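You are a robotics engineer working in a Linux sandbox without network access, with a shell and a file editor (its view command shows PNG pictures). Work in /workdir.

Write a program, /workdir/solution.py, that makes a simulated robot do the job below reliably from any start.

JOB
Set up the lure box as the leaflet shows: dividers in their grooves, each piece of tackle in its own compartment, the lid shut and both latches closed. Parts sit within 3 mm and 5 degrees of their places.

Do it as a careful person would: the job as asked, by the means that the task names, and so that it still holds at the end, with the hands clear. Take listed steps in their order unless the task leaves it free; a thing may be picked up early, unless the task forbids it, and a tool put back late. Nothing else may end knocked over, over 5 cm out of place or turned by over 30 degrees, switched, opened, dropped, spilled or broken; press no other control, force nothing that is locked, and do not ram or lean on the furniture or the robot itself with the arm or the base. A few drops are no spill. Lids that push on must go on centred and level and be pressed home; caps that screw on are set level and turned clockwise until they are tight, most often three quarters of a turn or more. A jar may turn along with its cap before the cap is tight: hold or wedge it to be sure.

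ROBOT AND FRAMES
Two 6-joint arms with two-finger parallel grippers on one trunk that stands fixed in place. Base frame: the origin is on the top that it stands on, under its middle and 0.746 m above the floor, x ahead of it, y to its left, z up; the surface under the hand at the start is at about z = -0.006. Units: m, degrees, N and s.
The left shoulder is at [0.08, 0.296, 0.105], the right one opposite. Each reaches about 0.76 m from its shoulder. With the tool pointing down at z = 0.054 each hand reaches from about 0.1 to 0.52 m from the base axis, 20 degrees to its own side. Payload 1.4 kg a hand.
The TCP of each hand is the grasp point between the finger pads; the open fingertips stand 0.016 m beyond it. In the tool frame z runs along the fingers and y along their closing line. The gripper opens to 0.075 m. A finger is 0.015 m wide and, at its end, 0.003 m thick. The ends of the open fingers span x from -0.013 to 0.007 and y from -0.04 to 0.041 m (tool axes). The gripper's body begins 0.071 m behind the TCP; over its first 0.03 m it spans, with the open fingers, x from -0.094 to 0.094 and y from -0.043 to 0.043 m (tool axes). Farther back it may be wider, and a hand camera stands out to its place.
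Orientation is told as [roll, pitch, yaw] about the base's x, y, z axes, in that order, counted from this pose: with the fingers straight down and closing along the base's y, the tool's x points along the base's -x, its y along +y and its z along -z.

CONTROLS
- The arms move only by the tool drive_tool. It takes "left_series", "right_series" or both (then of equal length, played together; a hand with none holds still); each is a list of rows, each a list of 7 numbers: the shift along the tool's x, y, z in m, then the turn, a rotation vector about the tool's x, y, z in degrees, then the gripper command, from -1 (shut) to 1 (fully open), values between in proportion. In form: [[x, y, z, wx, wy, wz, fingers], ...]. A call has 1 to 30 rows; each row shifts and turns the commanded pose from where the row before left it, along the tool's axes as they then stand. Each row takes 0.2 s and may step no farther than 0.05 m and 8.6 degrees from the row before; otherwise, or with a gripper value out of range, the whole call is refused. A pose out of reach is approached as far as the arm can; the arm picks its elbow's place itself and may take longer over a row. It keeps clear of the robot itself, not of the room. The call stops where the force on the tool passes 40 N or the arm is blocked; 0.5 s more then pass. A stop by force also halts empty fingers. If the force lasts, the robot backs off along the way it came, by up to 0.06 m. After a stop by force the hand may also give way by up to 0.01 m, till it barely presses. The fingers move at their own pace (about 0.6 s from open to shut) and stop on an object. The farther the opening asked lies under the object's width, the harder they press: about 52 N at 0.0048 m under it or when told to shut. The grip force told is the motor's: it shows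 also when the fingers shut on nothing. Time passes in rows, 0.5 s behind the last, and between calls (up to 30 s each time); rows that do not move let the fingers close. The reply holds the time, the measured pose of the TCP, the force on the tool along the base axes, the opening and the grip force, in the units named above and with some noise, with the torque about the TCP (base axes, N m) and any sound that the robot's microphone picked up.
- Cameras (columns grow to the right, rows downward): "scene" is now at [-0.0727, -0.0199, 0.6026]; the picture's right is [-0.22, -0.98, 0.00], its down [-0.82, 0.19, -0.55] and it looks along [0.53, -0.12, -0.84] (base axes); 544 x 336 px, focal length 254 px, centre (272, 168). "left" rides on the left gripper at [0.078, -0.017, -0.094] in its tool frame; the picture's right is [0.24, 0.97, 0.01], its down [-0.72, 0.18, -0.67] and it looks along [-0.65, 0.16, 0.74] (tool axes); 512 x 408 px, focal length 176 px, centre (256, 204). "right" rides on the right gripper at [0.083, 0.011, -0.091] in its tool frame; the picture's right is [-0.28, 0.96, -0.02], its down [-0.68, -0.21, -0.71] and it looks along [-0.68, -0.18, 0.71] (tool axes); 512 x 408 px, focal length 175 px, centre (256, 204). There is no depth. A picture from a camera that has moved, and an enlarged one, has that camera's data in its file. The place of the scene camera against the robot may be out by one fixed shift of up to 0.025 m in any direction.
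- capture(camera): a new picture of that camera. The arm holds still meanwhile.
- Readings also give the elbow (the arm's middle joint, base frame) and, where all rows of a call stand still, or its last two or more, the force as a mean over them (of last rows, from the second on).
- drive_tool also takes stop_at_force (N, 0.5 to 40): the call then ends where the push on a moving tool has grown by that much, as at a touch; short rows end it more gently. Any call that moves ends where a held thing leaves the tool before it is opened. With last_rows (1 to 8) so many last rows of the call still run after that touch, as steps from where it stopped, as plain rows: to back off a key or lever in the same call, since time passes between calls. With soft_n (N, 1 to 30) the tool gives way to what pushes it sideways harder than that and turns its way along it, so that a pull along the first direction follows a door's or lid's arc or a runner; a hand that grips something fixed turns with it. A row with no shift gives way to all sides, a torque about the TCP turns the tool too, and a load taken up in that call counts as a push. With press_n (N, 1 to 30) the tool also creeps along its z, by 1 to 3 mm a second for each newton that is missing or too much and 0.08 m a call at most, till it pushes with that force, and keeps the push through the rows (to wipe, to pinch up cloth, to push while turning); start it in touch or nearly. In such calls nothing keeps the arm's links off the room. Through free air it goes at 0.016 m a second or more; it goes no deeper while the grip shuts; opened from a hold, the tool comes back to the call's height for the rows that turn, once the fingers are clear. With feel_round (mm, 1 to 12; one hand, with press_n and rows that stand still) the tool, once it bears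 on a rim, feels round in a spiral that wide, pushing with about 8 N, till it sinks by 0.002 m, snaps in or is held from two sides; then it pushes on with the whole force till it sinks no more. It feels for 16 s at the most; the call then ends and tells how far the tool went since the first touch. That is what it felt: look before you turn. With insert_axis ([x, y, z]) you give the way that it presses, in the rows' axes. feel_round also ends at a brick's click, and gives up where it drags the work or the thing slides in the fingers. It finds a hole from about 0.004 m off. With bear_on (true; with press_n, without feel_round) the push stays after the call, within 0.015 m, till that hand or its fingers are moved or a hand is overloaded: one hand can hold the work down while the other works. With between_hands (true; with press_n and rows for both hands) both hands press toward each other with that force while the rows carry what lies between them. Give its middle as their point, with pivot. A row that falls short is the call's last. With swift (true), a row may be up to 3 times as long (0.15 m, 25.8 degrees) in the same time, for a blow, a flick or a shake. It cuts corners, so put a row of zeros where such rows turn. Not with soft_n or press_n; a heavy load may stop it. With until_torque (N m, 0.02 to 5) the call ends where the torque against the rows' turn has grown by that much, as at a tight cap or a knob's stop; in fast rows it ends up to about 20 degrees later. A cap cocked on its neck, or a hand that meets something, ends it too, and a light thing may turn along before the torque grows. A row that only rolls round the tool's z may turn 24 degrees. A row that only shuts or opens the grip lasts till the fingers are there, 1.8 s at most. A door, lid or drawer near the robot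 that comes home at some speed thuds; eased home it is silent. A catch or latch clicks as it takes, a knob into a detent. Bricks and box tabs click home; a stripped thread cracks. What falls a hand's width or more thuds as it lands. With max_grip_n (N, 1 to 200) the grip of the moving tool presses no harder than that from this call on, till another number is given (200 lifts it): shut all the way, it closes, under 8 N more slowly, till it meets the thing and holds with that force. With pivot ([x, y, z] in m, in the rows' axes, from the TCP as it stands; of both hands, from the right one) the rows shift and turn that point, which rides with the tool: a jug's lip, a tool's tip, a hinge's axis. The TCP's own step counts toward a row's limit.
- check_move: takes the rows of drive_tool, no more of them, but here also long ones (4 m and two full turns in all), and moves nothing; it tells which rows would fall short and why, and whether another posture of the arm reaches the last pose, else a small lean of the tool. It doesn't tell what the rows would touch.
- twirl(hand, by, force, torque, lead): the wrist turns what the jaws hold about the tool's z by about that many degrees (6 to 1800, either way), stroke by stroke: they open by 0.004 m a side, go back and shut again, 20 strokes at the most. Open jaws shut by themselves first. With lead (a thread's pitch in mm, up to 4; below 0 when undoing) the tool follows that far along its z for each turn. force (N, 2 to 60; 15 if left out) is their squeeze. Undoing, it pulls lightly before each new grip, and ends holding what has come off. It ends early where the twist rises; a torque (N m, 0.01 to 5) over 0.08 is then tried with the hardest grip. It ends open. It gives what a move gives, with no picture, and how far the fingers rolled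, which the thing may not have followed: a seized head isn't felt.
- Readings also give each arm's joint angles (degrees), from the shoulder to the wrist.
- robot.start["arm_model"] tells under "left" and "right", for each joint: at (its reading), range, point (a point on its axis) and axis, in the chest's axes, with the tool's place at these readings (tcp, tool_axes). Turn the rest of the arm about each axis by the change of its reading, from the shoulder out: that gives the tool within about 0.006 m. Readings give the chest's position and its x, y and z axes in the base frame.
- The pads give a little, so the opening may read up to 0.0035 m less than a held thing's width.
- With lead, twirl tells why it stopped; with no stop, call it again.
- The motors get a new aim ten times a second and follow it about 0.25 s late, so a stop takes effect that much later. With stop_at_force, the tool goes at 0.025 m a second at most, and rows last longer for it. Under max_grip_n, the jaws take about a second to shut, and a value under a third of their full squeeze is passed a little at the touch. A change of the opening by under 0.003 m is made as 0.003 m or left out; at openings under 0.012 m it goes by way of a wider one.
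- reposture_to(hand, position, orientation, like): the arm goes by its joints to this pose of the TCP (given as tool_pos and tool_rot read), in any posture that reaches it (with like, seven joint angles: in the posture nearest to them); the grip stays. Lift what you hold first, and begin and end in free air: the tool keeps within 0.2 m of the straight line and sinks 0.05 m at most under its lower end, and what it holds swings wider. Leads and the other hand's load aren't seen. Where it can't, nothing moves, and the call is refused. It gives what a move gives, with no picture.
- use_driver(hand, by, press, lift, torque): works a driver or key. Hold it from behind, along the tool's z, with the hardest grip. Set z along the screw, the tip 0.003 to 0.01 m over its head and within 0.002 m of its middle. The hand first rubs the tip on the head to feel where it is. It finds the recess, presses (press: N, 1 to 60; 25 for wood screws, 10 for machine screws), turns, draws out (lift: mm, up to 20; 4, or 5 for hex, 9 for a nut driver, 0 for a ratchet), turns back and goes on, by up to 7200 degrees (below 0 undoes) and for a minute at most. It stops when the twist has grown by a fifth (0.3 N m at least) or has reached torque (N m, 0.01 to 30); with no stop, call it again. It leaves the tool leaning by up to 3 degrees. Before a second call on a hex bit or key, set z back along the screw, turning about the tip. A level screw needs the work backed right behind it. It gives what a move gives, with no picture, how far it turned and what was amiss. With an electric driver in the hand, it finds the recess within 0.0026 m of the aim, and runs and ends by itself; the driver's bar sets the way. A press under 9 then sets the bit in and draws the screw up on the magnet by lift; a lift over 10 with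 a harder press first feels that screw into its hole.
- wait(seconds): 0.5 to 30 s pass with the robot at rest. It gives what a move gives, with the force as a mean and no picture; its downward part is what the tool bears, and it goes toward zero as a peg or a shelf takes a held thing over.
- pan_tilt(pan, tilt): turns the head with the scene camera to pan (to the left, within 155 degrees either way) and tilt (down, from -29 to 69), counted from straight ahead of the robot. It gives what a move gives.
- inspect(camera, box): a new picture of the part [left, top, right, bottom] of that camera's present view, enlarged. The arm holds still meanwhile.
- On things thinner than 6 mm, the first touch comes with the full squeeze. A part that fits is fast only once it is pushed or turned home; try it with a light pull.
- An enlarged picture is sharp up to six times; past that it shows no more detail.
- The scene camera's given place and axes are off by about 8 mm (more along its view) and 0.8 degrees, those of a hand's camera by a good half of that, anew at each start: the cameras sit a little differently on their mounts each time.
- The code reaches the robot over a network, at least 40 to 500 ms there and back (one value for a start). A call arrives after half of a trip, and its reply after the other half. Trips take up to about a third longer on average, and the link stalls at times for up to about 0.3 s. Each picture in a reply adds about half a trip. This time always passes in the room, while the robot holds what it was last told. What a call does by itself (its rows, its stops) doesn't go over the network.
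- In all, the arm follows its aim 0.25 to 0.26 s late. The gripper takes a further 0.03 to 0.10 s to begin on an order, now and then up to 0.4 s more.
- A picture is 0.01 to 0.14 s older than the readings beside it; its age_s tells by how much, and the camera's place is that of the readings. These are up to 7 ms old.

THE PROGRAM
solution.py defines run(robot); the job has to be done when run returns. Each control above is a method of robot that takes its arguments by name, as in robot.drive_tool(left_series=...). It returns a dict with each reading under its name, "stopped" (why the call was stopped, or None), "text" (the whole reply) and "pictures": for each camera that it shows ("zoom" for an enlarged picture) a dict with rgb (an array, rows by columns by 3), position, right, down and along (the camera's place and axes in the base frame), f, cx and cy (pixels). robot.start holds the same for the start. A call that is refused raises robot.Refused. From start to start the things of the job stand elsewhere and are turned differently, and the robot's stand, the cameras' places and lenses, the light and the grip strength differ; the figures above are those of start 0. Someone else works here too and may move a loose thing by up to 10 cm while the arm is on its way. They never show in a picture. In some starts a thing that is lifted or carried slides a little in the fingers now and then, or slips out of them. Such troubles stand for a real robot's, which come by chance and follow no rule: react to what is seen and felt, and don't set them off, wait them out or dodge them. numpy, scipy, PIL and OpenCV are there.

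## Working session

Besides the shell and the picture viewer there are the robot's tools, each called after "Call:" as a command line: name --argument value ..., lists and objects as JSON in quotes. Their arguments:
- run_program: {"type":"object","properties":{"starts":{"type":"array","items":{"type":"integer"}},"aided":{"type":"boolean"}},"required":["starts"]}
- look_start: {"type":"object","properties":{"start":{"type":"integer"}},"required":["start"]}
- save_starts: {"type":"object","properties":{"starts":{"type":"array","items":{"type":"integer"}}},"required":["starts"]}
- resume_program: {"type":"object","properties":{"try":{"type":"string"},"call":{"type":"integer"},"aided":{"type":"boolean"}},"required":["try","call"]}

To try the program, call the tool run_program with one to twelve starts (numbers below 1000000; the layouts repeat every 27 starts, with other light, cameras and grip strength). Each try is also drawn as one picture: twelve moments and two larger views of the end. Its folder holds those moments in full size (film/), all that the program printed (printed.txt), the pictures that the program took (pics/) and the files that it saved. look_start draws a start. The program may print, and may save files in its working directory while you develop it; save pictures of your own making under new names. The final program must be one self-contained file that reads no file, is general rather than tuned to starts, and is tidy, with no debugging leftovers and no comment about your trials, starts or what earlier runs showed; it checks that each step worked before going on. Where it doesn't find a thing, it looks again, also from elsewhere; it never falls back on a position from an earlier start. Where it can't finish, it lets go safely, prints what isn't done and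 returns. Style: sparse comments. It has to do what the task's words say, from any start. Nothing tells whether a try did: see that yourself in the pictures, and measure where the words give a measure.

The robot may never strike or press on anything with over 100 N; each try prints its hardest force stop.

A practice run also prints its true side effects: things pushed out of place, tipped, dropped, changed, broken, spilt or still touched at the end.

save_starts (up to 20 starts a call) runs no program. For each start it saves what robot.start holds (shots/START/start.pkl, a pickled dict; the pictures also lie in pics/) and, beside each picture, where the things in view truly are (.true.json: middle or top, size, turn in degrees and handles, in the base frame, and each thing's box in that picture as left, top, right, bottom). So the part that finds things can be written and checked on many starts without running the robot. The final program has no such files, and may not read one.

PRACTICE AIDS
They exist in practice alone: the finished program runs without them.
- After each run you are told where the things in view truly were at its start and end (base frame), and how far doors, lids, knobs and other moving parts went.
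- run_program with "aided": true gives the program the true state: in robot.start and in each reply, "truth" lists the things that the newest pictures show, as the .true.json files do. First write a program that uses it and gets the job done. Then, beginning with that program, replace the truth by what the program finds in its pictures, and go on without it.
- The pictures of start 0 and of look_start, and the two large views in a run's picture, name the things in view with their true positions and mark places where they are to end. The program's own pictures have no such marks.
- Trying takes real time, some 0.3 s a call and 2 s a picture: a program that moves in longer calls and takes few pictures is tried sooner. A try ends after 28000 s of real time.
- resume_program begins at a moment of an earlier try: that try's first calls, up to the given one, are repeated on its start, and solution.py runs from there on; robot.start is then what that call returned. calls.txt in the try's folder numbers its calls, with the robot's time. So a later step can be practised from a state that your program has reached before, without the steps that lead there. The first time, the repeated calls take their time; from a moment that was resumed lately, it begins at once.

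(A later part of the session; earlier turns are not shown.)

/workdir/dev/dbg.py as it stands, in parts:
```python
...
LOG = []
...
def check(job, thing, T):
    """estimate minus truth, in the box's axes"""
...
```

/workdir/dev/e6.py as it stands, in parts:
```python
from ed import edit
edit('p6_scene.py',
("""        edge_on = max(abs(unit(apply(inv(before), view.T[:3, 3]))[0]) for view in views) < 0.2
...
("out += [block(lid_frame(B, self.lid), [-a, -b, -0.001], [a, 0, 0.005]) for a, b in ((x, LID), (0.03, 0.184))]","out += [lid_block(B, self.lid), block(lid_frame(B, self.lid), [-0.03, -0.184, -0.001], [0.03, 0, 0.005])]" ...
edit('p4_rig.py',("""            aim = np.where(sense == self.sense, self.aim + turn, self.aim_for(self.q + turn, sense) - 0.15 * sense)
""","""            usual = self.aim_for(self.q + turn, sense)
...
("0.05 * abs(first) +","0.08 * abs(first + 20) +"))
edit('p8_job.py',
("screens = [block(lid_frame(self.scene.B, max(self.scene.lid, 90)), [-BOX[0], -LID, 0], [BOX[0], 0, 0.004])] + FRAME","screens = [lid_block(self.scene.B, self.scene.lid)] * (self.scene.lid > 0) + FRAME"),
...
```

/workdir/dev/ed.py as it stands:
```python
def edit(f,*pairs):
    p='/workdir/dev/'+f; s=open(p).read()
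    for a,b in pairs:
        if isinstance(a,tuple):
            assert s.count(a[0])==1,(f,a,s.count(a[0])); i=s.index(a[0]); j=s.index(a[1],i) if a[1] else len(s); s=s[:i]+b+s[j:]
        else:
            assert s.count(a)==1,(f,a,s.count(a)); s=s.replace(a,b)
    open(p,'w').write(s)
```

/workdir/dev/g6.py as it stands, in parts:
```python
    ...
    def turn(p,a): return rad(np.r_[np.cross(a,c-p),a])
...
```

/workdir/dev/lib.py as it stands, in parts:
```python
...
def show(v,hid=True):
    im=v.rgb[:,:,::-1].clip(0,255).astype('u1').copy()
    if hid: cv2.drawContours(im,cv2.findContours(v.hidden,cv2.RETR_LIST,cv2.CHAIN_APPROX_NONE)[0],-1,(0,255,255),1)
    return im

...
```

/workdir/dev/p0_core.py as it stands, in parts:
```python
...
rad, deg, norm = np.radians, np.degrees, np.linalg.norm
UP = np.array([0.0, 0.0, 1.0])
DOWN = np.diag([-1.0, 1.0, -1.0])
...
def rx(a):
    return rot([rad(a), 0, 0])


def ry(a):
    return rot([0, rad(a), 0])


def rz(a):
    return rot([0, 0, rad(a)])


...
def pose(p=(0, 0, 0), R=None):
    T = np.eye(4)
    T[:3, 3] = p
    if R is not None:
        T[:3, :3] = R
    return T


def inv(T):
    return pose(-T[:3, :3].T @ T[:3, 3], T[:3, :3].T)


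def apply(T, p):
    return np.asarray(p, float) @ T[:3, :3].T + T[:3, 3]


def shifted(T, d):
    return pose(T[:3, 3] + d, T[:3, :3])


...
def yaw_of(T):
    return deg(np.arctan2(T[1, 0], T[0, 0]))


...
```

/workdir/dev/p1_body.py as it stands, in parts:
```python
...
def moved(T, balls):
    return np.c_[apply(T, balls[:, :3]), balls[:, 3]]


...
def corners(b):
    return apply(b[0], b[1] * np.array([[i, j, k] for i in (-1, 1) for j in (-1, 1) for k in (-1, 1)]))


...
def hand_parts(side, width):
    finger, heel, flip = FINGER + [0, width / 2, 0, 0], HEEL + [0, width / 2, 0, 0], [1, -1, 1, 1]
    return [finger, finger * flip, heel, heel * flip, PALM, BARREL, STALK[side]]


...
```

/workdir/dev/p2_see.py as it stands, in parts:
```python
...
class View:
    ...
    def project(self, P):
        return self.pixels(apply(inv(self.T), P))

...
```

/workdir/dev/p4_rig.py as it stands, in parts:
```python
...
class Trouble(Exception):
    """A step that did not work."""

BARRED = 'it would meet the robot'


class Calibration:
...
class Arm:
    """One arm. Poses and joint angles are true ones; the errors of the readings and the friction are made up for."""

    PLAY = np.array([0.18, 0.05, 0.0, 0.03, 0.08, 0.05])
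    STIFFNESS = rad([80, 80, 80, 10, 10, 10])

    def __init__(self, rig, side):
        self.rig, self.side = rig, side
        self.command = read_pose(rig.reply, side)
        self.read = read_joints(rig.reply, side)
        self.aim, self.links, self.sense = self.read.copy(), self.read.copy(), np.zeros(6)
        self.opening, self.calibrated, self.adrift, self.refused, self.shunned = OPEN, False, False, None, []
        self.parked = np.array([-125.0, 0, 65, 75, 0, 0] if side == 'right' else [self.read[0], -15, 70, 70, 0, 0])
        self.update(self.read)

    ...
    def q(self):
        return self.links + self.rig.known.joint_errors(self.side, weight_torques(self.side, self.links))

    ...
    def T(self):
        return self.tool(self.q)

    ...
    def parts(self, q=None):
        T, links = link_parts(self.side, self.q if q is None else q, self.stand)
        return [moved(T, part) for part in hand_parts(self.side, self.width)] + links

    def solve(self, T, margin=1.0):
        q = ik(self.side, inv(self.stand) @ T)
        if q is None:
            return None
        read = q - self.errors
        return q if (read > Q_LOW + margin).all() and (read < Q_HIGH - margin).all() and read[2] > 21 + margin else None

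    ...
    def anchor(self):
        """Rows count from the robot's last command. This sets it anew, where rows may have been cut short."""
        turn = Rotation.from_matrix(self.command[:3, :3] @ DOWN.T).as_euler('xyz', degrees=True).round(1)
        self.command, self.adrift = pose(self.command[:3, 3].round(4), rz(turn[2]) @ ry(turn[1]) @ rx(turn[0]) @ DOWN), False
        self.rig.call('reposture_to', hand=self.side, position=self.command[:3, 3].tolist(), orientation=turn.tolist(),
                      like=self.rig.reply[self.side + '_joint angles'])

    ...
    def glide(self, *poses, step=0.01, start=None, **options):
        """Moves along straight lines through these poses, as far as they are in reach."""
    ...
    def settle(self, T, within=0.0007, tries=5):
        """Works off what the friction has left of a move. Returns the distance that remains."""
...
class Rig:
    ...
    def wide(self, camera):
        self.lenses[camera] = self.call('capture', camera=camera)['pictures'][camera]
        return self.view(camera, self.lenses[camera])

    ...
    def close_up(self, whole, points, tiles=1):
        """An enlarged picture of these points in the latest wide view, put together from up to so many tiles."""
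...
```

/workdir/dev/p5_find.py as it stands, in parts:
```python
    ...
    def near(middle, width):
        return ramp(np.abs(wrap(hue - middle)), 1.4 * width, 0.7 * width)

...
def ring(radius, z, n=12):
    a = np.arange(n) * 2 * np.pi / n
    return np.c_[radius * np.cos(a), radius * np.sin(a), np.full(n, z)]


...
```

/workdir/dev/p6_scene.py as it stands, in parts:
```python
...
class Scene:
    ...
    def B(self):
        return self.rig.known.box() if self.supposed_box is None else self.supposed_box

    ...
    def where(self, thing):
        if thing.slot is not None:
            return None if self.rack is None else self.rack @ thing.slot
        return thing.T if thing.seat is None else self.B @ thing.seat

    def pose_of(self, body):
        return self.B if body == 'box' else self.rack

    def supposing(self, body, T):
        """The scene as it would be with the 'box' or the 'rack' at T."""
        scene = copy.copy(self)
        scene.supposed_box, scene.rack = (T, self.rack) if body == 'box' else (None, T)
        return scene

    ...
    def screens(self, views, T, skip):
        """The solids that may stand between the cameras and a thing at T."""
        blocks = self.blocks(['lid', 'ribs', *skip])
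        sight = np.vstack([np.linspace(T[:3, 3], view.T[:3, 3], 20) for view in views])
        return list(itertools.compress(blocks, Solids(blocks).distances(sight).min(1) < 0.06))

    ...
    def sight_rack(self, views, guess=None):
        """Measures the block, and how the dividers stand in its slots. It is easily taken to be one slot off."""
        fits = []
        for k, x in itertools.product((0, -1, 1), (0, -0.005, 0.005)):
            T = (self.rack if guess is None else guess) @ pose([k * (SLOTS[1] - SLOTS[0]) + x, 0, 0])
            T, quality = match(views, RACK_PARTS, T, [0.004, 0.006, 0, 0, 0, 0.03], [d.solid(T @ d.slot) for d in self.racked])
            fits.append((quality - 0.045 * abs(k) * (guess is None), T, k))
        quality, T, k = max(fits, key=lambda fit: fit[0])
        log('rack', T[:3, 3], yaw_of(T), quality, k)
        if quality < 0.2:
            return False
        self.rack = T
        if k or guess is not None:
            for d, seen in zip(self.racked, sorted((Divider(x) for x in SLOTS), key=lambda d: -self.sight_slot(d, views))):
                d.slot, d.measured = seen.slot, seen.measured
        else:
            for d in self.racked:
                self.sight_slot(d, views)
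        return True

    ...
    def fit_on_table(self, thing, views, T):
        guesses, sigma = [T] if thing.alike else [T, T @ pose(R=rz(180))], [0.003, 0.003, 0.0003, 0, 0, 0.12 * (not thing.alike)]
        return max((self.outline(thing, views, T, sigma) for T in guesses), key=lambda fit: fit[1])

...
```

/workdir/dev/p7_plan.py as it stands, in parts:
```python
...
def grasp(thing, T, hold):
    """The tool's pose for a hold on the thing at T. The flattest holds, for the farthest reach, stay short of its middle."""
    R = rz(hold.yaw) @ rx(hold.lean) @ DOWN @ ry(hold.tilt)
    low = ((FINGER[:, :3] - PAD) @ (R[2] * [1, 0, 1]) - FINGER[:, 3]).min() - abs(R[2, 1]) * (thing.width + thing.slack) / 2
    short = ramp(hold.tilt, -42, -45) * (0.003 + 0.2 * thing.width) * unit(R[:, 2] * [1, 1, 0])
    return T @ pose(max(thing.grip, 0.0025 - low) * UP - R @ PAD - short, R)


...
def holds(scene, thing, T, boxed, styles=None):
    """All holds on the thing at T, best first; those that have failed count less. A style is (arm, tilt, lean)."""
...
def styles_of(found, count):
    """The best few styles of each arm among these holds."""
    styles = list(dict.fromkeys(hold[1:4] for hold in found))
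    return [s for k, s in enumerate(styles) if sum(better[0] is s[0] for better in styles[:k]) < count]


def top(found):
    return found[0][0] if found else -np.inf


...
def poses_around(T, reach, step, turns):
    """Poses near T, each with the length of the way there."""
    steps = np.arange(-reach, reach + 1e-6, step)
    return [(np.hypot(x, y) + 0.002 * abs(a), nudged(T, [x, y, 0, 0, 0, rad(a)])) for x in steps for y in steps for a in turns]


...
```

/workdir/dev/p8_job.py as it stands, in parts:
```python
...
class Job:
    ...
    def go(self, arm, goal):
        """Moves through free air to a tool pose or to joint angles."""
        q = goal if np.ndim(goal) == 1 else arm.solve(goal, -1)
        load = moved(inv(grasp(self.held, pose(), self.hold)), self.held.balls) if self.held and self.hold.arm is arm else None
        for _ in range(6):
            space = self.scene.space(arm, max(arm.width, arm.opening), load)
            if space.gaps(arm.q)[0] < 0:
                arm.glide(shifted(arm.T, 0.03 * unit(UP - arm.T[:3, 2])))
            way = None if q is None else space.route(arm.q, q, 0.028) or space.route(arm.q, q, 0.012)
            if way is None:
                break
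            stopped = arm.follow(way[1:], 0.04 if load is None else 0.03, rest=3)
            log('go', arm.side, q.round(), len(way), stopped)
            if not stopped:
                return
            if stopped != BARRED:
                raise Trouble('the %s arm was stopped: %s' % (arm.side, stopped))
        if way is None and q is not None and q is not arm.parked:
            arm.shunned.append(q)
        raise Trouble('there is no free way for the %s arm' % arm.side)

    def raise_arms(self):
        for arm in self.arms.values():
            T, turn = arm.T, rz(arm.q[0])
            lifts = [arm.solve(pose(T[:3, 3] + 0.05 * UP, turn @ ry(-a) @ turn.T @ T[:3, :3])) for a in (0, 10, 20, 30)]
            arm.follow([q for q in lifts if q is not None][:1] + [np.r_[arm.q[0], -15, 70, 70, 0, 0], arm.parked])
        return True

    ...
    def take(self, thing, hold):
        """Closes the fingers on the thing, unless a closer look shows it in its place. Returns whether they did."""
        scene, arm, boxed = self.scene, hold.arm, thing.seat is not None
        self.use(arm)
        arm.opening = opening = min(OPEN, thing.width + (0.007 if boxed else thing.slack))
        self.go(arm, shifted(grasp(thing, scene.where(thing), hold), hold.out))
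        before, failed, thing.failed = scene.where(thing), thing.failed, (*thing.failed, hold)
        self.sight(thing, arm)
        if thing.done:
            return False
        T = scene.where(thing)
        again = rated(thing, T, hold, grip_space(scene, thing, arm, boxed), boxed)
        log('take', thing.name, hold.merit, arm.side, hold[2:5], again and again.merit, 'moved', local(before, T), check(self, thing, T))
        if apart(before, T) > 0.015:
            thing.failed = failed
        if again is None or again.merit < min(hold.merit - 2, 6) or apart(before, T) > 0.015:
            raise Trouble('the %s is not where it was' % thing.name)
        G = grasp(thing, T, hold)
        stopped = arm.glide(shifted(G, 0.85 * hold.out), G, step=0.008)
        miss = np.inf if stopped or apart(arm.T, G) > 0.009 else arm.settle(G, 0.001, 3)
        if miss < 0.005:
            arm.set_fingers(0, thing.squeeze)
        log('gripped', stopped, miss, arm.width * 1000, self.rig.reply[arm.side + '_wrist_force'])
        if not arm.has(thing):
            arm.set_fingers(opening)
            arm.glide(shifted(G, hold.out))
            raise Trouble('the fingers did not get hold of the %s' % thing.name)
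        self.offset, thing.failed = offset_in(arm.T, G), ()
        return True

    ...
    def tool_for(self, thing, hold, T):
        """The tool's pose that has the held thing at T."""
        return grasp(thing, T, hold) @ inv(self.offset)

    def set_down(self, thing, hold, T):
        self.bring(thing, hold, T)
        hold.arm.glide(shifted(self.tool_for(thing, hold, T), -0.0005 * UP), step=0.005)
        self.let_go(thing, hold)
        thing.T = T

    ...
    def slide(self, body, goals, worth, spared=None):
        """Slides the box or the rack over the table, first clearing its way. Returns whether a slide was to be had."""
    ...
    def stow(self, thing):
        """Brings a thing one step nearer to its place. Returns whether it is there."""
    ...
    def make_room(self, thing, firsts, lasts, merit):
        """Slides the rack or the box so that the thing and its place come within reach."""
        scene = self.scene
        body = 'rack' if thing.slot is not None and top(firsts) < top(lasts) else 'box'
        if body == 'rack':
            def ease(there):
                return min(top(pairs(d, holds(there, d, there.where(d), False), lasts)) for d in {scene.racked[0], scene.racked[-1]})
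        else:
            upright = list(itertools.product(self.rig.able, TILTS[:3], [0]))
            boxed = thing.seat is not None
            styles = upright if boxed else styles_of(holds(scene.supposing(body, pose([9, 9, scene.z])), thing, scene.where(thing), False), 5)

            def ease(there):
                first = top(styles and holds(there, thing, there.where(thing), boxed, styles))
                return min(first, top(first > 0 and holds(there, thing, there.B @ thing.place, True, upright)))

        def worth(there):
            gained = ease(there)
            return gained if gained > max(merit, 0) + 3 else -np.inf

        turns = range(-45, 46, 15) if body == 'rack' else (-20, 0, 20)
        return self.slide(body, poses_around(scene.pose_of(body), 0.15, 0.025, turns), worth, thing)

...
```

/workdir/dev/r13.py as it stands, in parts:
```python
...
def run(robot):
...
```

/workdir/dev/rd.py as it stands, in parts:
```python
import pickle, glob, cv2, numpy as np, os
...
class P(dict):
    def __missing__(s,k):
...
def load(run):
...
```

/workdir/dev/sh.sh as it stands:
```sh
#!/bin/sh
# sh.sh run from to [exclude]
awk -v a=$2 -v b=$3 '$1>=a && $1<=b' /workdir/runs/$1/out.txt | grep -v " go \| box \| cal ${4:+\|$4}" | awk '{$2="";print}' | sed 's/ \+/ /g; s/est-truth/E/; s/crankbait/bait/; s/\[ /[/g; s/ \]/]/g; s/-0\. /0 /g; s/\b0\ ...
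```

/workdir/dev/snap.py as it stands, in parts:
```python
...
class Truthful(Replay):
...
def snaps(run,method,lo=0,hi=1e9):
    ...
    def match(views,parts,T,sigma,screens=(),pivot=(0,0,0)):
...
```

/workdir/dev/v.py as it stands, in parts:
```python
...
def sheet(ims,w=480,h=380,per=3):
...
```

```bash
cd /workdir/dev; sed -n 40,60p snap.py; grep "orange" ../runs/035_start231/out.txt | head -8 | cut -c1-150; cat > k7.py <<'E'
from snap import *
import time
for i,job,a in snaps('035_start231','stow',437,437):
    th=a[0]; sc=job.scene; print(sc.B[:3,3],yaw_of(sc.B),inv(sc.B)@th.T[:,3],yaw_of(inv(sc.B)@th.T),sc.rack[:3,3],[a.side for a in job.rig.able])
    for t in sc.tackle:
        if t.T is not None: print(t.name,inv(sc.B)@t.T[:,3])
    print([(apply(inv(sc.B),corners(b)).min(0),apply(inv(sc.B),corners(b)).max(0)) for b in sc.furniture[1:]], inv(sc.B)@sc.rack[:,3])
    H=holds(sc.supposing('box',pose([9,9,sc.z])),th,th.T,False); print([(round(h.merit,1),h.arm.side,*h[2:5]) for h in H[:12]])
    print([(s[0].side,*s[1:]) for s in styles_of(H,5)])
    for d in ([.03,0],[.06,0],[.09,0],[.12,0],[0,-.05],[0,-.1],[.05,-.05]):
        there=sc.supposing('box',sc.B@pose([*d,0])); F=holds(there,th,th.T,False); print(d,top(holds(there,th,th.T,False,styles_of(H,5))),[(round(h.merit,1),h.arm.side,*h[2:5]) for h in F[:2]])
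E
python3 k7.py; python3 v.py 035_start231 438 439
```

```text
            job,a=Un(io.BytesIO(b)).load(); R.i=i; job.rig.robot=R; job.rig.lenses=dict(R.start['pictures'])
            for t in job.scene.tackle: t.__dict__.update(fresh[t.name].__dict__)
            yield i,job,a
def watch(ims,keep=lambda:True):
    """draws every outline fit into ims"""
    old=lib.match
    def match(views,parts,T,sigma,screens=(),pivot=(0,0,0)):
        T1,q=old(views,parts,T,sigma,screens,pivot)
        for v in views if keep() else []:
            im=show(v)
            for s,at in parts: draw_shape(im,v,s,T@at,screens,(255,0,0)); draw_shape(im,v,s,T1@at,screens,(0,255,0))
            cv2.putText(im,'q%.2f'%q,(5,20),0,.6,(255,0,255),2); ims.append(im)
        return T1,q
    lib.match=match
if __name__=='__main__':
    from multiprocessing import Pool
    with Pool(2,maxtasksperchild=1) as P: P.map(make,sys.argv[1:],1)
45 72 found orange crankbait [ 0.359  0.075 -0.004] 117.235 0.729 0.298
49 88 found orange crankbait [ 0.347  0.101 -0.004] -48.638 0.588 0.277
79 136 found orange crankbait [ 0.358  0.094 -0.004] -65.303 0.564 0.147
402 626 == stow the orange crankbait
402 626 plan orange crankbait 7.717 14.000 -inf
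429 671 found orange crankbait [ 0.366  0.085 -0.004] -56.791 0.646 0.145
435 676 found orange crankbait [ 0.356  0.069 -0.004] 115.108 0.738 0.252
437 680 TROUBLE the orange crankbait is not where it was
035_start231 506 507 139
[ 0.3352 -0.1148 -0.004 ] -37.48400895285141 [-0.0952  0.1582 -0.      1.    ] 152.59180016613163 [ 0.4894 -0.3226 -0.0041] ['right', 'left']
orange crankbait [-0.0952  0.1582 -0.      1.    ]
blue crankbait [-0.2963  0.1276 -0.0002  1.    ]
white crankbait [-0.1702 -0.1752 -0.0001  1.    ]
[(array([ 0.2128,  0.0584, -0.0097]), array([0.6701, 0.2612, 0.2594])), (array([ 0.2246,  0.151 , -0.0045]), array([0.6674, 0.2927, 0.1455]))] [ 0.2488 -0.0711 -0.0001  1.    ]
[(np.float64(14.0), 'left', 0, 0, 180), (np.float64(13.8), 'left', -8, 0, 180), (np.float64(13.7), 'right', -8, 0, 0), (np.float64(13.7), 'right', 10, 0, 180), (np.float64(13.6), 'right', -15, 0, 0), (np.float64(13.6), 'left', -15, 0, 180), (np.float64(13.3), 'right', -22, 0, 0), (np.float64(13.3), 'left', -22, 0, 180), (np.float64(13.1), 'right', -30, 0, 0), (np.float64(13.1), 'right', 30, 0, 180), (np.float64(13.1), 'left', -30, 0, 180), (np.float64(12.9), 'right', -36, 0, 0)]
[('left', 0, 0), ('left', -8, 0), ('right', -8, 0), ('right', 10, 0), ('right', -15, 0), ('left', -15, 0), ('right', -22, 0), ('left', -22, 0), ('right', -30, 0), ('left', -30, 0)]
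[0.03, 0] -inf [(np.float64(5.7), 'right', 20, -15, 0)]
[0.06, 0] -inf [(np.float64(11.4), 'right', 10, -15, 0), (np.float64(7.1), 'right', 20, -15, 0)]
[0.09, 0] 9.305605572761532 [(np.float64(11.8), 'right', 0, -15, 0), (np.float64(11.5), 'right', -8, -15, 0)]
[0.12, 0] 13.1 [(np.float64(13.1), 'left', -30, 0, 180), (np.float64(12.9), 'left', -36, 0, 180)]
[0, -0.05] -inf [(np.float64(5.1), 'left', -43.5, -15, 180), (np.float64(4.4), 'left', -45, -15, 180)]
[0, -0.1] 8.14890194659041 [(np.float64(12.9), 'left', -36, 0, 180), (np.float64(11.5), 'left', -8, -15, 180)]
[0.05, -0.05] -inf [(np.float64(9.1), 'left', -43.5, -15, 180), (np.float64(6.3), 'left', -42, 0, 180)]
```

View /tmp/a.png

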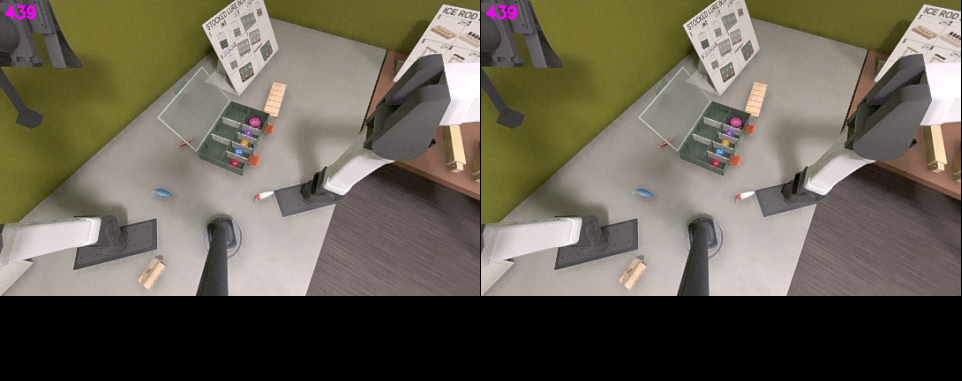

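```bash
cd /workdir/dev; python3 - <<'E'
from ed import edit
edit('p6_scene.py',("        if quality < 0.2:\n            return False\n        self.rack = T","        if quality < 0.3:\n            return False\n        self.rack = T"))
edit('p8_job.py',
("""            styles = upright if boxed else styles_of(holds(scene.supposing(body, pose([9, 9, scene.z])), thing, scene.where(thing), False), 5)
""","""            asides = [(shifted(scene.B, way), 1) for way in ring(0.06, 0, 8)] + [(shifted(scene.B, [9, 9, 0]), 3)]
            styles = upright if boxed else list(dict.fromkeys(
                style for T, count in asides for style in styles_of(holds(scene.supposing(body, T), thing, scene.where(thing), False), count)))
"""),
("        turns = range(-45, 46, 15) if body == 'rack' else (-20, 0, 20)\n        return self.slide(body, poses_around(scene.pose_of(body), 0.15, 0.025, turns), worth, thing)",
 "        return self.slide(body, poses_around(scene.pose_of(body), 0.15, 0.025, range(-45, 46, 15)), worth, thing)"),
("""        hold.arm.glide(shifted(self.tool_for(thing, hold, T), -0.0005 * UP), step=0.005)
""","""        arm, P = hold.arm, shifted(self.tool_for(thing, hold, T), -0.0005 * UP)
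        if arm.glide(P, step=0.005) or arm.settle(P, 0.003, 2) > 0.006:
            arm.glide(shifted(P, hold.out))
            raise Trouble('the %s does not come down onto the table' % thing.name)
"""),
("""        load = moved(inv(grasp(self.held""","""        if arm.adrift:
            arm.adrift = False
            self.go(arm, np.r_[np.clip(arm.q[0], -60, 60), RAISED])
            arm.anchor()
        load = moved(inv(grasp(self.held"""),
("np.r_[arm.q[0], -15, 70, 70, 0, 0]","np.r_[arm.q[0], RAISED]"),
("""            arm.glide(shifted(G, hold.out))
            raise Trouble('the fingers did not""","""            arm.glide(shifted(G, hold.out))
            arm.adrift |= miss > 0.005
            raise Trouble('the fingers did not"""))
edit('p4_rig.py',("BARRED = 'it would meet the robot'\n","BARRED = 'it would meet the robot'\nRAISED = [-15, 70, 70, 0, 0]\n"),
("[self.read[0], -15, 70, 70, 0, 0]","[self.read[0], *RAISED]"),
("self.command, self.adrift = pose(self.command[:3, 3].round(4), rz(turn[2]) @ ry(turn[1]) @ rx(turn[0]) @ DOWN), False","self.command = pose(self.command[:3, 3].round(4), rz(turn[2]) @ ry(turn[1]) @ rx(turn[0]) @ DOWN)"),
("    STIFFNESS = rad([80, 80, 80, 10, 10, 10])\n","    STIFFNESS = rad([80, 80, 80, 10, 10, 10])\n    adrift = False  #D\n"))
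E
cat > k7.py <<'E'
from snap import *
import time
LOG[:]=[print]
for i,job,a in snaps('035_start231','stow',437,437):
    t=time.time()
    try: job.stow(*a)
    except BaseException as e: print(repr(e)[:100])
    print(time.time()-t)
E
python3 k7.py | cut -c1-200
```

```text
plan orange crankbait -inf 14.000 -inf
SLIDE box 7.879 [ -9.2 -70.1   0.    0.    0.    0. ] (0, 0, 0) 17.080 []
End('call 444: logged pan_tilt, asked drive_tool')
3.5092430114746094
```

```bash
cd /workdir/dev; python3 - <<'E'
from ed import edit
edit('p8_job.py',
(("        q = goal if np.ndim(goal) == 1","        load = moved(inv(grasp(self.held"),"""        if arm.adrift:
            self.travel(arm, arm.parked)
            arm.anchor()
        self.travel(arm, goal if np.ndim(goal) == 1 else arm.solve(goal, -1))

    def travel(self, arm, q):
"""))
edit('p4_rig.py',("self.command = pose(self.command[:3, 3].round(4), rz(turn[2]) @ ry(turn[1]) @ rx(turn[0]) @ DOWN)","self.command, self.adrift = pose(self.command[:3, 3].round(4), rz(turn[2]) @ ry(turn[1]) @ rx(turn[0]) @ DOWN), False"))
E
sh sh.sh 035_start227 690 775 "found" | head -34; echo; sh sh.sh 035_start234 495 530 found | head -12
```

```text
711 sight 0.267
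711 take white bait 10.850 left (-30, -15, 0) 10.850 moved [-9.7 10.9 8.4 0 0 -1.9] E [13.1 3.3 -0.1] yaw -2.0
711 TROUBLE the white bait is not where it was
711 plan white bait 14.000 13.340 13.020
714 sight 0.344
714 take white bait 10.850 left (-30, -15, 0) 10.850 moved [0.2 0.3 0 0 0 0.6] E [13.4 3. -0.1] yaw -1.5
716 gripped 0.000 0.000 [2.0, 0.5, 3.2]
718 TROUBLE the fingers did not get hold of the white bait
718 plan white bait 14.000 13.340 11.220
721 sight 0.358
721 take white bait 9.350 left (-30, -15, 0) 10.850 moved [1.2 -0.8 0 0 0 -0.3] E [12.5 1.9 -0.1] yaw -1.8
726 gripped 0.001 0.000 [0.8, -3.7, -0.8]
728 TROUBLE the fingers did not get hold of the white bait
728 plan white bait 14.000 13.340 9.420
731 sight 0.348
731 take white bait 7.850 left (-30, -15, 0) 10.850 moved [0.1 -0.7 0 0 0 0.1] E [11.8 1.8 -0.1] yaw -1.7
736 gripped 0.001 0.000 [-1.1, -0.2, -2.9]
738 TROUBLE the fingers did not get hold of the white bait
738 plan white bait 14.000 13.340 7.620
741 sight 0.346
741 take white bait 6.350 left (-30, -15, 0) 10.850 moved [0 0.6 0 0 0 0.2] E [12.3 1.8 -0.1] yaw -1.5
743 gripped 0.001 0.000 [0.0, -0.3, 2.4]
745 TROUBLE the fingers did not get hold of the white bait
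745 plan white bait 14.000 13.340 5.820
748 sight 0.355
748 take white bait 4.850 left (-30, -15, 0) 10.850 moved [-0.4 -0.2 0 0 0 -0.2] E [12.1 2.2 -0.2] yaw -1.7
753 gripped 0.001 0.900 [-0.1, -1.3, -1.6]
755 TROUBLE the fingers did not get hold of the white bait
755 plan white bait 14.000 13.340 4.020
762 stopover 16.166 [0.18 0.1 0.005]
768 sight 0.336
768 take white bait 14.000 right (0, 0, 180) 14.000 moved [-0.2 -7.3 0 0 0 2.] E [4.9 2.8 -0.2] yaw 0.3

497 set [0.239 0.47 1.596]
501 seat blue bait 0.428 [0.6 -0.7 0 0 0 0.3] E [2.7 2.9 -0.]
501 == stow the white bait
501 plan white bait 13.550 14.000 10.437
505 sight 0.253
505 take white bait 8.502 left (-30, -15, 0) 9.962 moved [1.8 0.1 0 0 0 1.2] E [5.7 2.3 -1.4] yaw 0.5
506 BARRED left hand would fall short: row 6 (row 6: the arm would meet the robot's body; short by 0.007 m and 0.0 degrees; no clear posture reaches the last po
506 gripped it would meet the robot inf 32.600 [1.2, -3.8, 2.6]
509 TROUBLE the fingers did not get hold of the white bait
509 plan white bait 13.550 14.000 12.408
516 sight 0.329
516 take white bait 10.049 right (-15, 0, 0) 9.024 moved [-0.6 -1.3 0 0 0 -0.5] E [4.9 1.1 -1.3]
```

```bash
cd /workdir/dev; ls ../runs/*/snaps.pkl | cut -d/ -f3 | tr '\n' ' '; nproc; cat p5_match.py; cat dbg.py
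```

```text
028_start108 028_start119 029_start110 029_start114 029_start116 029_start118 030_start111 030_start114 031_start111 031_start113 031_start114 031_start121 034_start216 034_start218 034_start219 034_start220 034_start222 034_start223 034_start224 034_start225 035_start231 2


# ---------------------------------------------------------------- matching outlines

class Shape:
    """Points along the edges of a convex solid. Its tint names a layer that is stronger inside than around it."""

    def __init__(self, points, tint=None):
        self.points, self.tint, hull, rows = points, tint, ConvexHull(points), []
        for i, k in np.argwhere(hull.neighbors > np.arange(len(hull.neighbors))[:, None]):
            faces = hull.equations[[i, hull.neighbors[i, k]], :3]
            a, b = points[np.delete(hull.simplices[i], k)]
            if faces[0] @ faces[1] < 0.9999:
                n = max(1, int((75 if len(points) < 20 else 35) * np.sqrt(norm(b - a))))
                rows += [[a + (b - a) * (j + 0.5) / n, unit(b - a), *faces] for j in range(n)]
        self.edges = np.array(rows)

    def seen(self, view, T, screens):
        """The edge points that the view shows, and what each asks of the edge field."""
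        P, along, one, other = self.edges.transpose(1, 0, 2)
        sight = unit(apply(inv(T), view.T[:3, 3]) - P)
        facing = (sight * one).sum(1) > 0, (sight * other).sum(1) > 0
        rim = facing[0] != facing[1]
        keep = rim | (facing[0] & ((one * other).sum(1) < 0.92))
        W = apply(T, P[keep])
        keep[keep] = view.shows(np.clip(view.project(W), -9, 9999), 2) & ~behind(W + 0.003 * unit(view.T[:3, 3] - W), view.T[:3, 3], screens)
        out = np.cross(along, sight)[keep]
        out *= np.sign((out * (one + other)[keep]).sum(1))[:, None]
        x, y = unit((out @ T[:3, :3].T @ view.T[:3, :3])[:, :2]).T
        share = rim[keep] * (0.6 if self.tint else 0.0)
        weight = norm(out, axis=1) * np.where(rim[keep], 1, 0.6)
        return P[keep], np.c_[(1 - share) * (x * x - y * y), (1 - share) * 2 * x * y, -share * x, -share * y] * weight[:, None], weight.sum()


def edge_field(view, tint, blur):
    """For each pixel, the direction of the edges near it (as a doubled angle) and the slope of a layer."""
    def slope(image):
        return [cv2.Sobel(image, -1, 1 - k, k) / 8 for k in (0, 1)]

    if (tint, blur) not in view.layers:
        if blur:
            field = cv2.GaussianBlur(edge_field(view, tint, 0), (0, 0), blur) * np.float32(np.hypot(1, blur / 1.3))
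        else:
            x, y = slope(view.logs)
            power = (x * x + y * y).mean(2)
            total = power + 6 * np.median(power) + 0.006 ** 2 + 0.25 * cv2.dilate(power, np.ones((5, 5)))
            u, v = slope(layer(view, tint or 'light'))
            steep = cv2.dilate(np.hypot(u, v), np.ones((5, 5))) + 0.04
            field = np.dstack([1.25 * (x * x - y * y).mean(2) / total, 2.5 * (x * y).mean(2) / total, u / steep, v / steep])
        view.layers[tint, blur] = field
    return view.layers[tint, blur]


def match(views, parts, T, sigma, screens=(), pivot=(0, 0, 0)):
    """Fits the outlines of parts, each (shape, pose in the thing), for a thing that is near T.

    sigma is the doubt about T: shifts along and turns about its own axes at the pivot.
    Returns the pose and how well the edges agree (up to 1).
    """
    rng, sigma, P0 = np.random.default_rng(0), np.asarray(sigma, float), pose(pivot)
    mean, cov = np.zeros(6), np.eye(6) * 1.7
    span = np.vstack([corners(block(T @ at, s.points.min(0), s.points.max(0))) for s, at in parts])
    views = [view.cropped(np.c_[span, np.full(len(span), 0.012 + 3 * sigma[:3].max())]) for view in views]
    for count in [320] + [160] * 21 + [1]:
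        X = mean + rng.normal(size=(count, 6)) @ np.linalg.cholesky(cov).T * (np.arange(count) > 0)[:, None]
        poses = np.tile(np.eye(4), (count, 1, 1))
        poses[:, :3, 3], poses[:, :3, :3] = (X * sigma)[:, :3], Rotation.from_rotvec((X * sigma)[:, 3:]).as_matrix()
        poses = T @ P0 @ poses @ inv(P0)
        hiding = list(screens) + [block(poses[0] @ at, s.points.min(0), s.points.max(0)) for s, at in parts if len(s.points) < 20]
        value, quality = -(X * X).sum(1) / 2, []
        for view in views:
            M, got, most = np.float32(inv(view.T) @ poses), 0.0, 1e-6
            for shape, at in parts:
                P, wanted, weight = shape.seen(view, poses[0] @ at, hiding if len(parts) > 1 else screens)
                if len(P):
                    uv = view.pixels(np.float32(apply(at, P)) @ M[:, :3, :3].transpose(0, 2, 1) + M[:, None, :3, 3])
                    blur = 2 ** int(np.clip(np.log2(0.5 * np.median(norm(uv.std(0), axis=1)) + 1e-6), 0, 4))
                    got, most = got + (sample(edge_field(view, shape.tint, blur), uv) * wanted).sum((1, 2)), most + weight
            value = value + 40 * got / max(most, 40)
            quality += [got[0] / most] if most > 15 else []
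        best = X[np.argsort(-value)[:20]]
        cov = 0.35 * cov + 0.6 * (best - mean).T @ (best - mean) / len(best)
        mean = np.average(best, axis=0, weights=1 / np.arange(3, 3 + len(best)))
    return poses[0], np.mean(quality or [0.0])


MM = np.array([1e3] * 3 + [57.3] * 3)
LOG = []


def local(A, B):
    D = inv(A) @ B
    return (np.r_[D[:3, 3], rotvec(D[:3, :3])] * MM).round(1)


def log(*a):
    text = ' '.join('%.3f' % x if isinstance(x, (float, np.floating)) else np.array2string(x, precision=3, suppress_small=True, max_line_width=300) if isinstance(x, np.ndarray) else str(x) for x in a)
    if LOG:
        LOG[0](text)


def true_pose(t):
    return pose([*t['centre'][:2], t['foot_top_z'][0]], rz(t['yaw']))


def check(job, thing, T):
    """estimate minus truth, in the box's axes"""
    TT = getattr(job.rig.robot, 'seen_truth', None)
    if not isinstance(TT, dict) or 'box' not in TT:
        return ''
    word = thing.name.split()[-1]
    Bt = true_pose(TT['box']) @ pose([0, 0.0035, 0])
    B = job.scene.B
    c = apply(T, [0, 0, getattr(thing, 'height', 0.039) / 2])
    e = [(((c - B[:3, 3]) - (t['centre'] - Bt[:3, 3])) @ B[:3, :3] * 1e3, t) for t in TT['now'] if t['name'].endswith(word)]
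    if not e:
        return 'truth: none'
    e, t = min(e, key=lambda a: norm(a[0]))
    return 'est-truth %s yaw %.1f tilt %s' % (e.round(1), wrap(yaw_of(T) - t['yaw'], 180 if thing.alike else 360) if word in ('divider', 'crankbait') else 0, t.get('tilt'))
```

```bash
cd /workdir/dev; time python3 snap.py 035_start227 035_start234 035_start226 035_start233 2>&1 | tail -4; cat > k8.py <<'E'
from snap import *
import sys
def one(run):
    out=[]
    for i,job,(th,arm) in snaps(run,'sight'):
        sc=job.scene
        if th not in sc.tackle or th.seat is not None: continue
        try:
            T=sc.where(th); wide=job.rig.wide(arm.side); near=job.rig.close_up(wide,moved(T,th.balls+[0,0,0,.02]))
        except BaseException as e: continue
        T,q=sc.fit_on_table(th,[near],T)
        if q<th.fair: continue
        ray=apply(T,th.level*UP)-near.T[:3,3]; r=[]
        for dz in np.arange(-18,19,3)/1000:
            S=shifted(T,ray*dz/ray[2]); r.append(match([near],[(s,pose()) for s in th.shapes],S,[.001,.001,0,0,0,.02*(not th.alike)],sc.screens([near],T,[th]),th.grip*UP)[1])
        out.append('%s %4d %-5s %-12s d%.0f q%.2f best %+d %.2f %s'%(run[-3:],i,arm.side,th.name[:12],norm(ray)*1000,r[6],np.argmax(r)*3-18,max(r)-r[6],check(job,th,T)[10:27]))
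    return out
if __name__=='__main__':
    from multiprocessing import Pool
    with Pool(2) as P: print('\n'.join(sorted(sum(P.map(one,sys.argv[1:],1),[]),key=lambda l:l[15:27])))
E
python3 k8.py 035_start227 035_start234 035_start226 035_start233 034_start224 034_start222
```

```text
035_start234 622 623 182
035_start227 919 920 250
035_start226 793 794 219
035_start233 742 743 208
227  643 right blue crankba d172 q0.45 best +3 0.00 [ 4.6 -1.  -0.4] 
234  468 left  blue crankba d156 q0.44 best +0 0.00 [ 2.5 -0.9 -1.4] 
226  590 right blue crankba d154 q0.38 best +0 0.00 [-4.2  0.   0.1] 
233  566 left  blue crankba d162 q0.23 best -3 0.01 [ 3.7 -5.  -0.7] 
224  601 left  blue crankba d153 q0.25 best +6 0.00 [-0.5 -0.7 -0.9] 
222  464 right blue crankba d156 q0.34 best +3 0.01 [-0.5  0.5  1.2] 
222  484 right blue crankba d152 q0.28 best +3 0.05 [-0.6  1.7  0.1] 
222  504 right blue crankba d155 q0.31 best +3 0.02 [0.  2.1 0.1] yaw
222  524 right blue crankba d152 q0.31 best +3 0.04 [0.1 1.7 0.1] yaw
222  544 right blue crankba d151 q0.26 best +3 0.04 [-0.5  1.8  0.1] 
222  564 right blue crankba d154 q0.31 best +3 0.04 [-0.5  1.7  0.1] 
222  584 right blue crankba d156 q0.32 best +3 0.04 [-0.   1.9  0.1] 
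227  533 right leader spool d153 q0.46 best +0 0.00 [ 2.1  4.1 -0.4] 
234  376 right leader spool d169 q0.46 best +0 0.00 [-0.6  0.1  0.1] 
226  523 right leader spool d156 q0.48 best +0 0.00 [-2.4 -1.5  0.2] 
233  459 right leader spool d159 q0.59 best +0 0.00 [ 0.4 -1.7 -0.9] 
233  471 right leader spool d163 q0.41 best +0 0.00 [1.7 0.6 0.2] yaw
224  460 right leader spool d142 q0.50 best +0 0.00 [-0.7 -1.5 -0.2] 
224  477 right leader spool d147 q0.44 best +3 0.01 [-2.7 -0.3  0. ] 
222  396 right leader spool d150 q0.49 best +0 0.00 [ 1.3 -0.8  1.1] 
227  597 right orange crank d173 q0.28 best +0 0.00 [-2.4 -0.4 -0.3] 
227  611 right orange crank d171 q0.44 best -6 0.01 [ 2.9  1.3 -0. ] 
234  402 right orange crank d169 q0.46 best +0 0.00 [ 0.1  4.  -0.1] 
226  554 right orange crank d160 q0.37 best +3 0.01 [-2.1  2.   0.1] 
233  504 right orange crank d167 q0.30 best +0 0.00 [ 0.9  0.8 -0.3] 
224  548 left  orange crank d154 q0.18 best +0 0.00 [ 0.9 -1.  -1. ] 
224  568 left  orange crank d163 q0.46 best +0 0.00 [-1.6 -4.1 -0.9] 
222  429 right orange crank d159 q0.32 best +3 0.01 [ 2.5 -0.9  1.1] 
227  277 right red bobber   d153 q0.62 best +0 0.00 [-2.7  0.2 -0.8] 
227  291 right red bobber   d165 q0.62 best +0 0.00 [ 1.1 -0.2 -0.1] 
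234  216 right red bobber   d169 q0.56 best +0 0.00 [-0.6  0.7 -0.3] 
226  282 right red bobber   d150 q0.66 best +0 0.00 [ 4.2 -4.2  0.1] 
226  294 right red bobber   d156 q0.72 best +0 0.00 [-0.3 -1.2 -0.1] 
233  259 right red bobber   d161 q0.68 best +0 0.00 [ 1.1  0.7 -0.5] 
224  247 right red bobber   d151 q0.67 best +0 0.00 [ 1.1 -3.1 -0.2] 
222  216 right red bobber   d157 q0.67 best +0 0.00 [3.7 3.7 0.5] yaw
222  273 right red bobber   d155 q0.69 best +0 0.00 [ 0.2 -1.8  0. ] 
227  345 right split shot t d162 q0.70 best +0 0.00 [ 0.9  0.8 -0.7] 
234  254 right split shot t d166 q0.66 best +0 0.00 [ 0.8  0.7 -0.2] 
226  324 right split shot t d153 q0.68 best +0 0.00 [-0.9 -0.7 -0.4] 
233  298 right split shot t d149 q0.50 best +0 0.00 [ 1.1 -1.5 -0.9] 
233  312 right split shot t d161 q0.63 best +0 0.00 [ 1.8  0.6 -0.3] 
224  279 right split shot t d150 q0.58 best -3 0.00 [ 1.5 -0.3 -0.6] 
222  307 right split shot t d151 q0.57 best -3 0.11 [0.1 1.  0.2] yaw
227  430 right swivel tub   d162 q0.48 best -3 0.13 [ 2.8  2.1 -0.8] 
234  346 right swivel tub   d168 q0.53 best -3 0.07 [ 0.9 -0.4 -0.6] 
226  452 right swivel tub   d153 q0.51 best -3 0.16 [-1.1 -1.  -0.4] 
233  416 right swivel tub   d158 q0.67 best +0 0.00 [ 1.7 -0.7 -0.6] 
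224  365 right swivel tub   d151 q0.44 best -3 0.27 [-0.9 -1.5 -0.4] 
222  370 right swivel tub   d149 q0.49 best +3 0.20 [0.6 2.5 1. ] yaw
227  709 left  white crankb d168 q0.27 best +9 0.03 [13.  -6.1 -8.5] 
227  712 left  white crankb d168 q0.34 best +0 0.00 [13.4  3.  -0.1] 
227  719 left  white crankb d169 q0.36 best +0 0.00 [12.5  1.9 -0.1] 
227  729 left  white crankb d168 q0.35 best +3 0.01 [11.8  1.8 -0.1] 
227  739 left  white crankb d168 q0.35 best +0 0.00 [12.3  1.8 -0.1] 
227  746 left  white crankb d169 q0.36 best +3 0.00 [12.1  2.2 -0.2] 
227  766 right white crankb d167 q0.34 best +3 0.05 [ 4.9  2.8 -0.2] 
227  791 right white crankb d164 q0.41 best -3 0.01 [ 6.2  1.3 -0. ] 
234  503 left  white crankb d147 q0.25 best +3 0.02 [ 5.7  2.3 -1.4] 
234  514 right white crankb d165 q0.33 best +3 0.01 [ 4.9  1.1 -1.3] 
226  633 right white crankb d162 q0.49 best +0 0.00 [-3.3  3.4 -0. ] 
233  601 right white crankb d172 q0.36 best +0 0.00 [-3.8  0.6 -0.7] 
224  670 right white crankb d165 q0.53 best +0 0.00 [ 1.2  1.5 -0.9] 
224  688 right white crankb d153 q0.39 best +0 0.00 [-2.  -4.3 -0. ] 
222  645 right white crankb d148 q0.37 best +0 0.00 [-3.9 -5.8  1. ] 
227  395 right yellow bobbe d164 q0.71 best +0 0.00 [ 0.1 -0.3 -0.5] 
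234  319 right yellow bobbe d165 q0.66 best +0 0.00 [ 0.6  0.4 -0.2] 
226  405 right yellow bobbe d150 q0.67 best +0 0.00 [ 4.4 -4.1  0.3] 
226  419 right yellow bobbe d154 q0.75 best +0 0.00 [-1.2 -1.  -0.1] 
233  369 right yellow bobbe d159 q0.60 best +0 0.00 [ 2.2 -0.8 -1. ] 
233  383 right yellow bobbe d164 q0.65 best +0 0.00 [ 1.8  1.6 -0.1] 
224  311 right yellow bobbe d152 q0.71 best +0 0.00 [ 3.6 -2.7 -0.1] 
222  334 right yellow bobbe d151 q0.73 best +0 0.00 [-0.4  1.9  0.6] 
real	3m12.487s
user	5m50.419s
sys	0m1.695s
```

```bash
cd /workdir/dev; cat > k9.py <<'E'
from snap import *
from v import sheet
ims=[]
for i,job,(th,arm) in snaps('035_start227','sight',719,729):
    sc=job.scene; T=sc.where(th); wide=job.rig.wide(arm.side); im=show(wide)
    k=im.shape[1]/wide.size[0]
    for p in arm.parts()[:2]:
        for u in wide.project(p[:,:3]): cv2.circle(im,tuple((u*k).astype(int)),1,(0,255,0),-1)
    ims.append(im); print(arm.q,T[:3,3],sc.z,job.known.x[13:33].round(3),arm.T[:3,3])
    h=th.failed[-1]; G=grasp(th,T,h); print(G[:3,3]-T[:3,3],[ (moved(G,p)[:,2]-p[:,3]).min()-T[2,3] for p in hand_parts('left',.033)[:2]],[ (moved(G,p)[:,2]-p[:,3]).min()-T[2,3] for p in hand_parts('left',.019)[:2]])
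sheet(ims,720,580)
L=load('035_start227')
for n,nm,kw,d in L:
    if 712<=n<=740 and nm in('drive_tool','capture'): print(n,nm,d.get('left_gripper_width'),d.get('left_grip_force'),[(np.round(t['centre'],4),t['yaw'],t.get('tilt')) for t in d.get('truth') or [] if 'bait' in t['name'] and nm=='capture' and t['centre'][1]>0])
E
python3 k9.py
```

```text
[-64.6639  -0.9025 125.4695  26.1331  16.6739  -1.7907] [ 0.1376 -0.0223  0.0047] 0.004796068267456769 [-1.324 -2.411  4.16  -9.414 -3.534 -4.374  0.198  0.001  0.272 -0.001 -0.002 -0.019 -0.002  0.002 -0.012 -0.018  0.001  0.006 -0.005  0.005] [ 0.1381 -0.0165  0.0636]
[0.0002 0.0069 0.0229] [np.float64(0.002174049765074012), np.float64(0.011366978723309173)] [np.float64(0.003985783080791658), np.float64(0.009555245407591527)]
[-64.6525  -0.3276 125.2699  26.2895  17.0465  -1.4912] [ 0.1372 -0.0237  0.0047] 0.004796068267456769 [-1.324 -2.411  4.16  -9.414 -3.534 -4.374  0.198  0.001  0.272 -0.001 -0.002 -0.019 -0.002  0.002 -0.012 -0.018  0.001  0.006 -0.005  0.005] [ 0.1374 -0.0167  0.0616]
[0.0002 0.0069 0.0229] [np.float64(0.0021740497650740136), np.float64(0.011366978723309171)] [np.float64(0.0039857830807916595), np.float64(0.009555245407591527)]
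712 drive_tool 0.0327 0.1 []
713 capture None None []
715 drive_tool 0.0327 0.1 []
716 drive_tool 0.0 0.1 []
717 drive_tool 0.0329 0.1 []
718 drive_tool 0.0329 0.1 []
719 drive_tool 0.0329 0.0 []
720 capture None None []
723 drive_tool 0.0329 0.1 []
724 drive_tool 0.0329 0.1 []
725 drive_tool 0.0329 0.1 []
726 drive_tool 0.0 0.0 []
727 drive_tool 0.0331 0.0 []
728 drive_tool 0.0331 0.0 []
729 drive_tool 0.0331 0.0 []
730 capture None None []
732 drive_tool 0.0331 0.0 []
733 drive_tool 0.0331 0.1 []
734 drive_tool 0.0331 0.1 []
735 drive_tool 0.0331 0.1 []
736 drive_tool 0.0 42.6 []
737 drive_tool 0.0329 0.0 []
738 drive_tool 0.0329 0.1 []
739 drive_tool 0.0329 0.0 []
740 capture None None []
```

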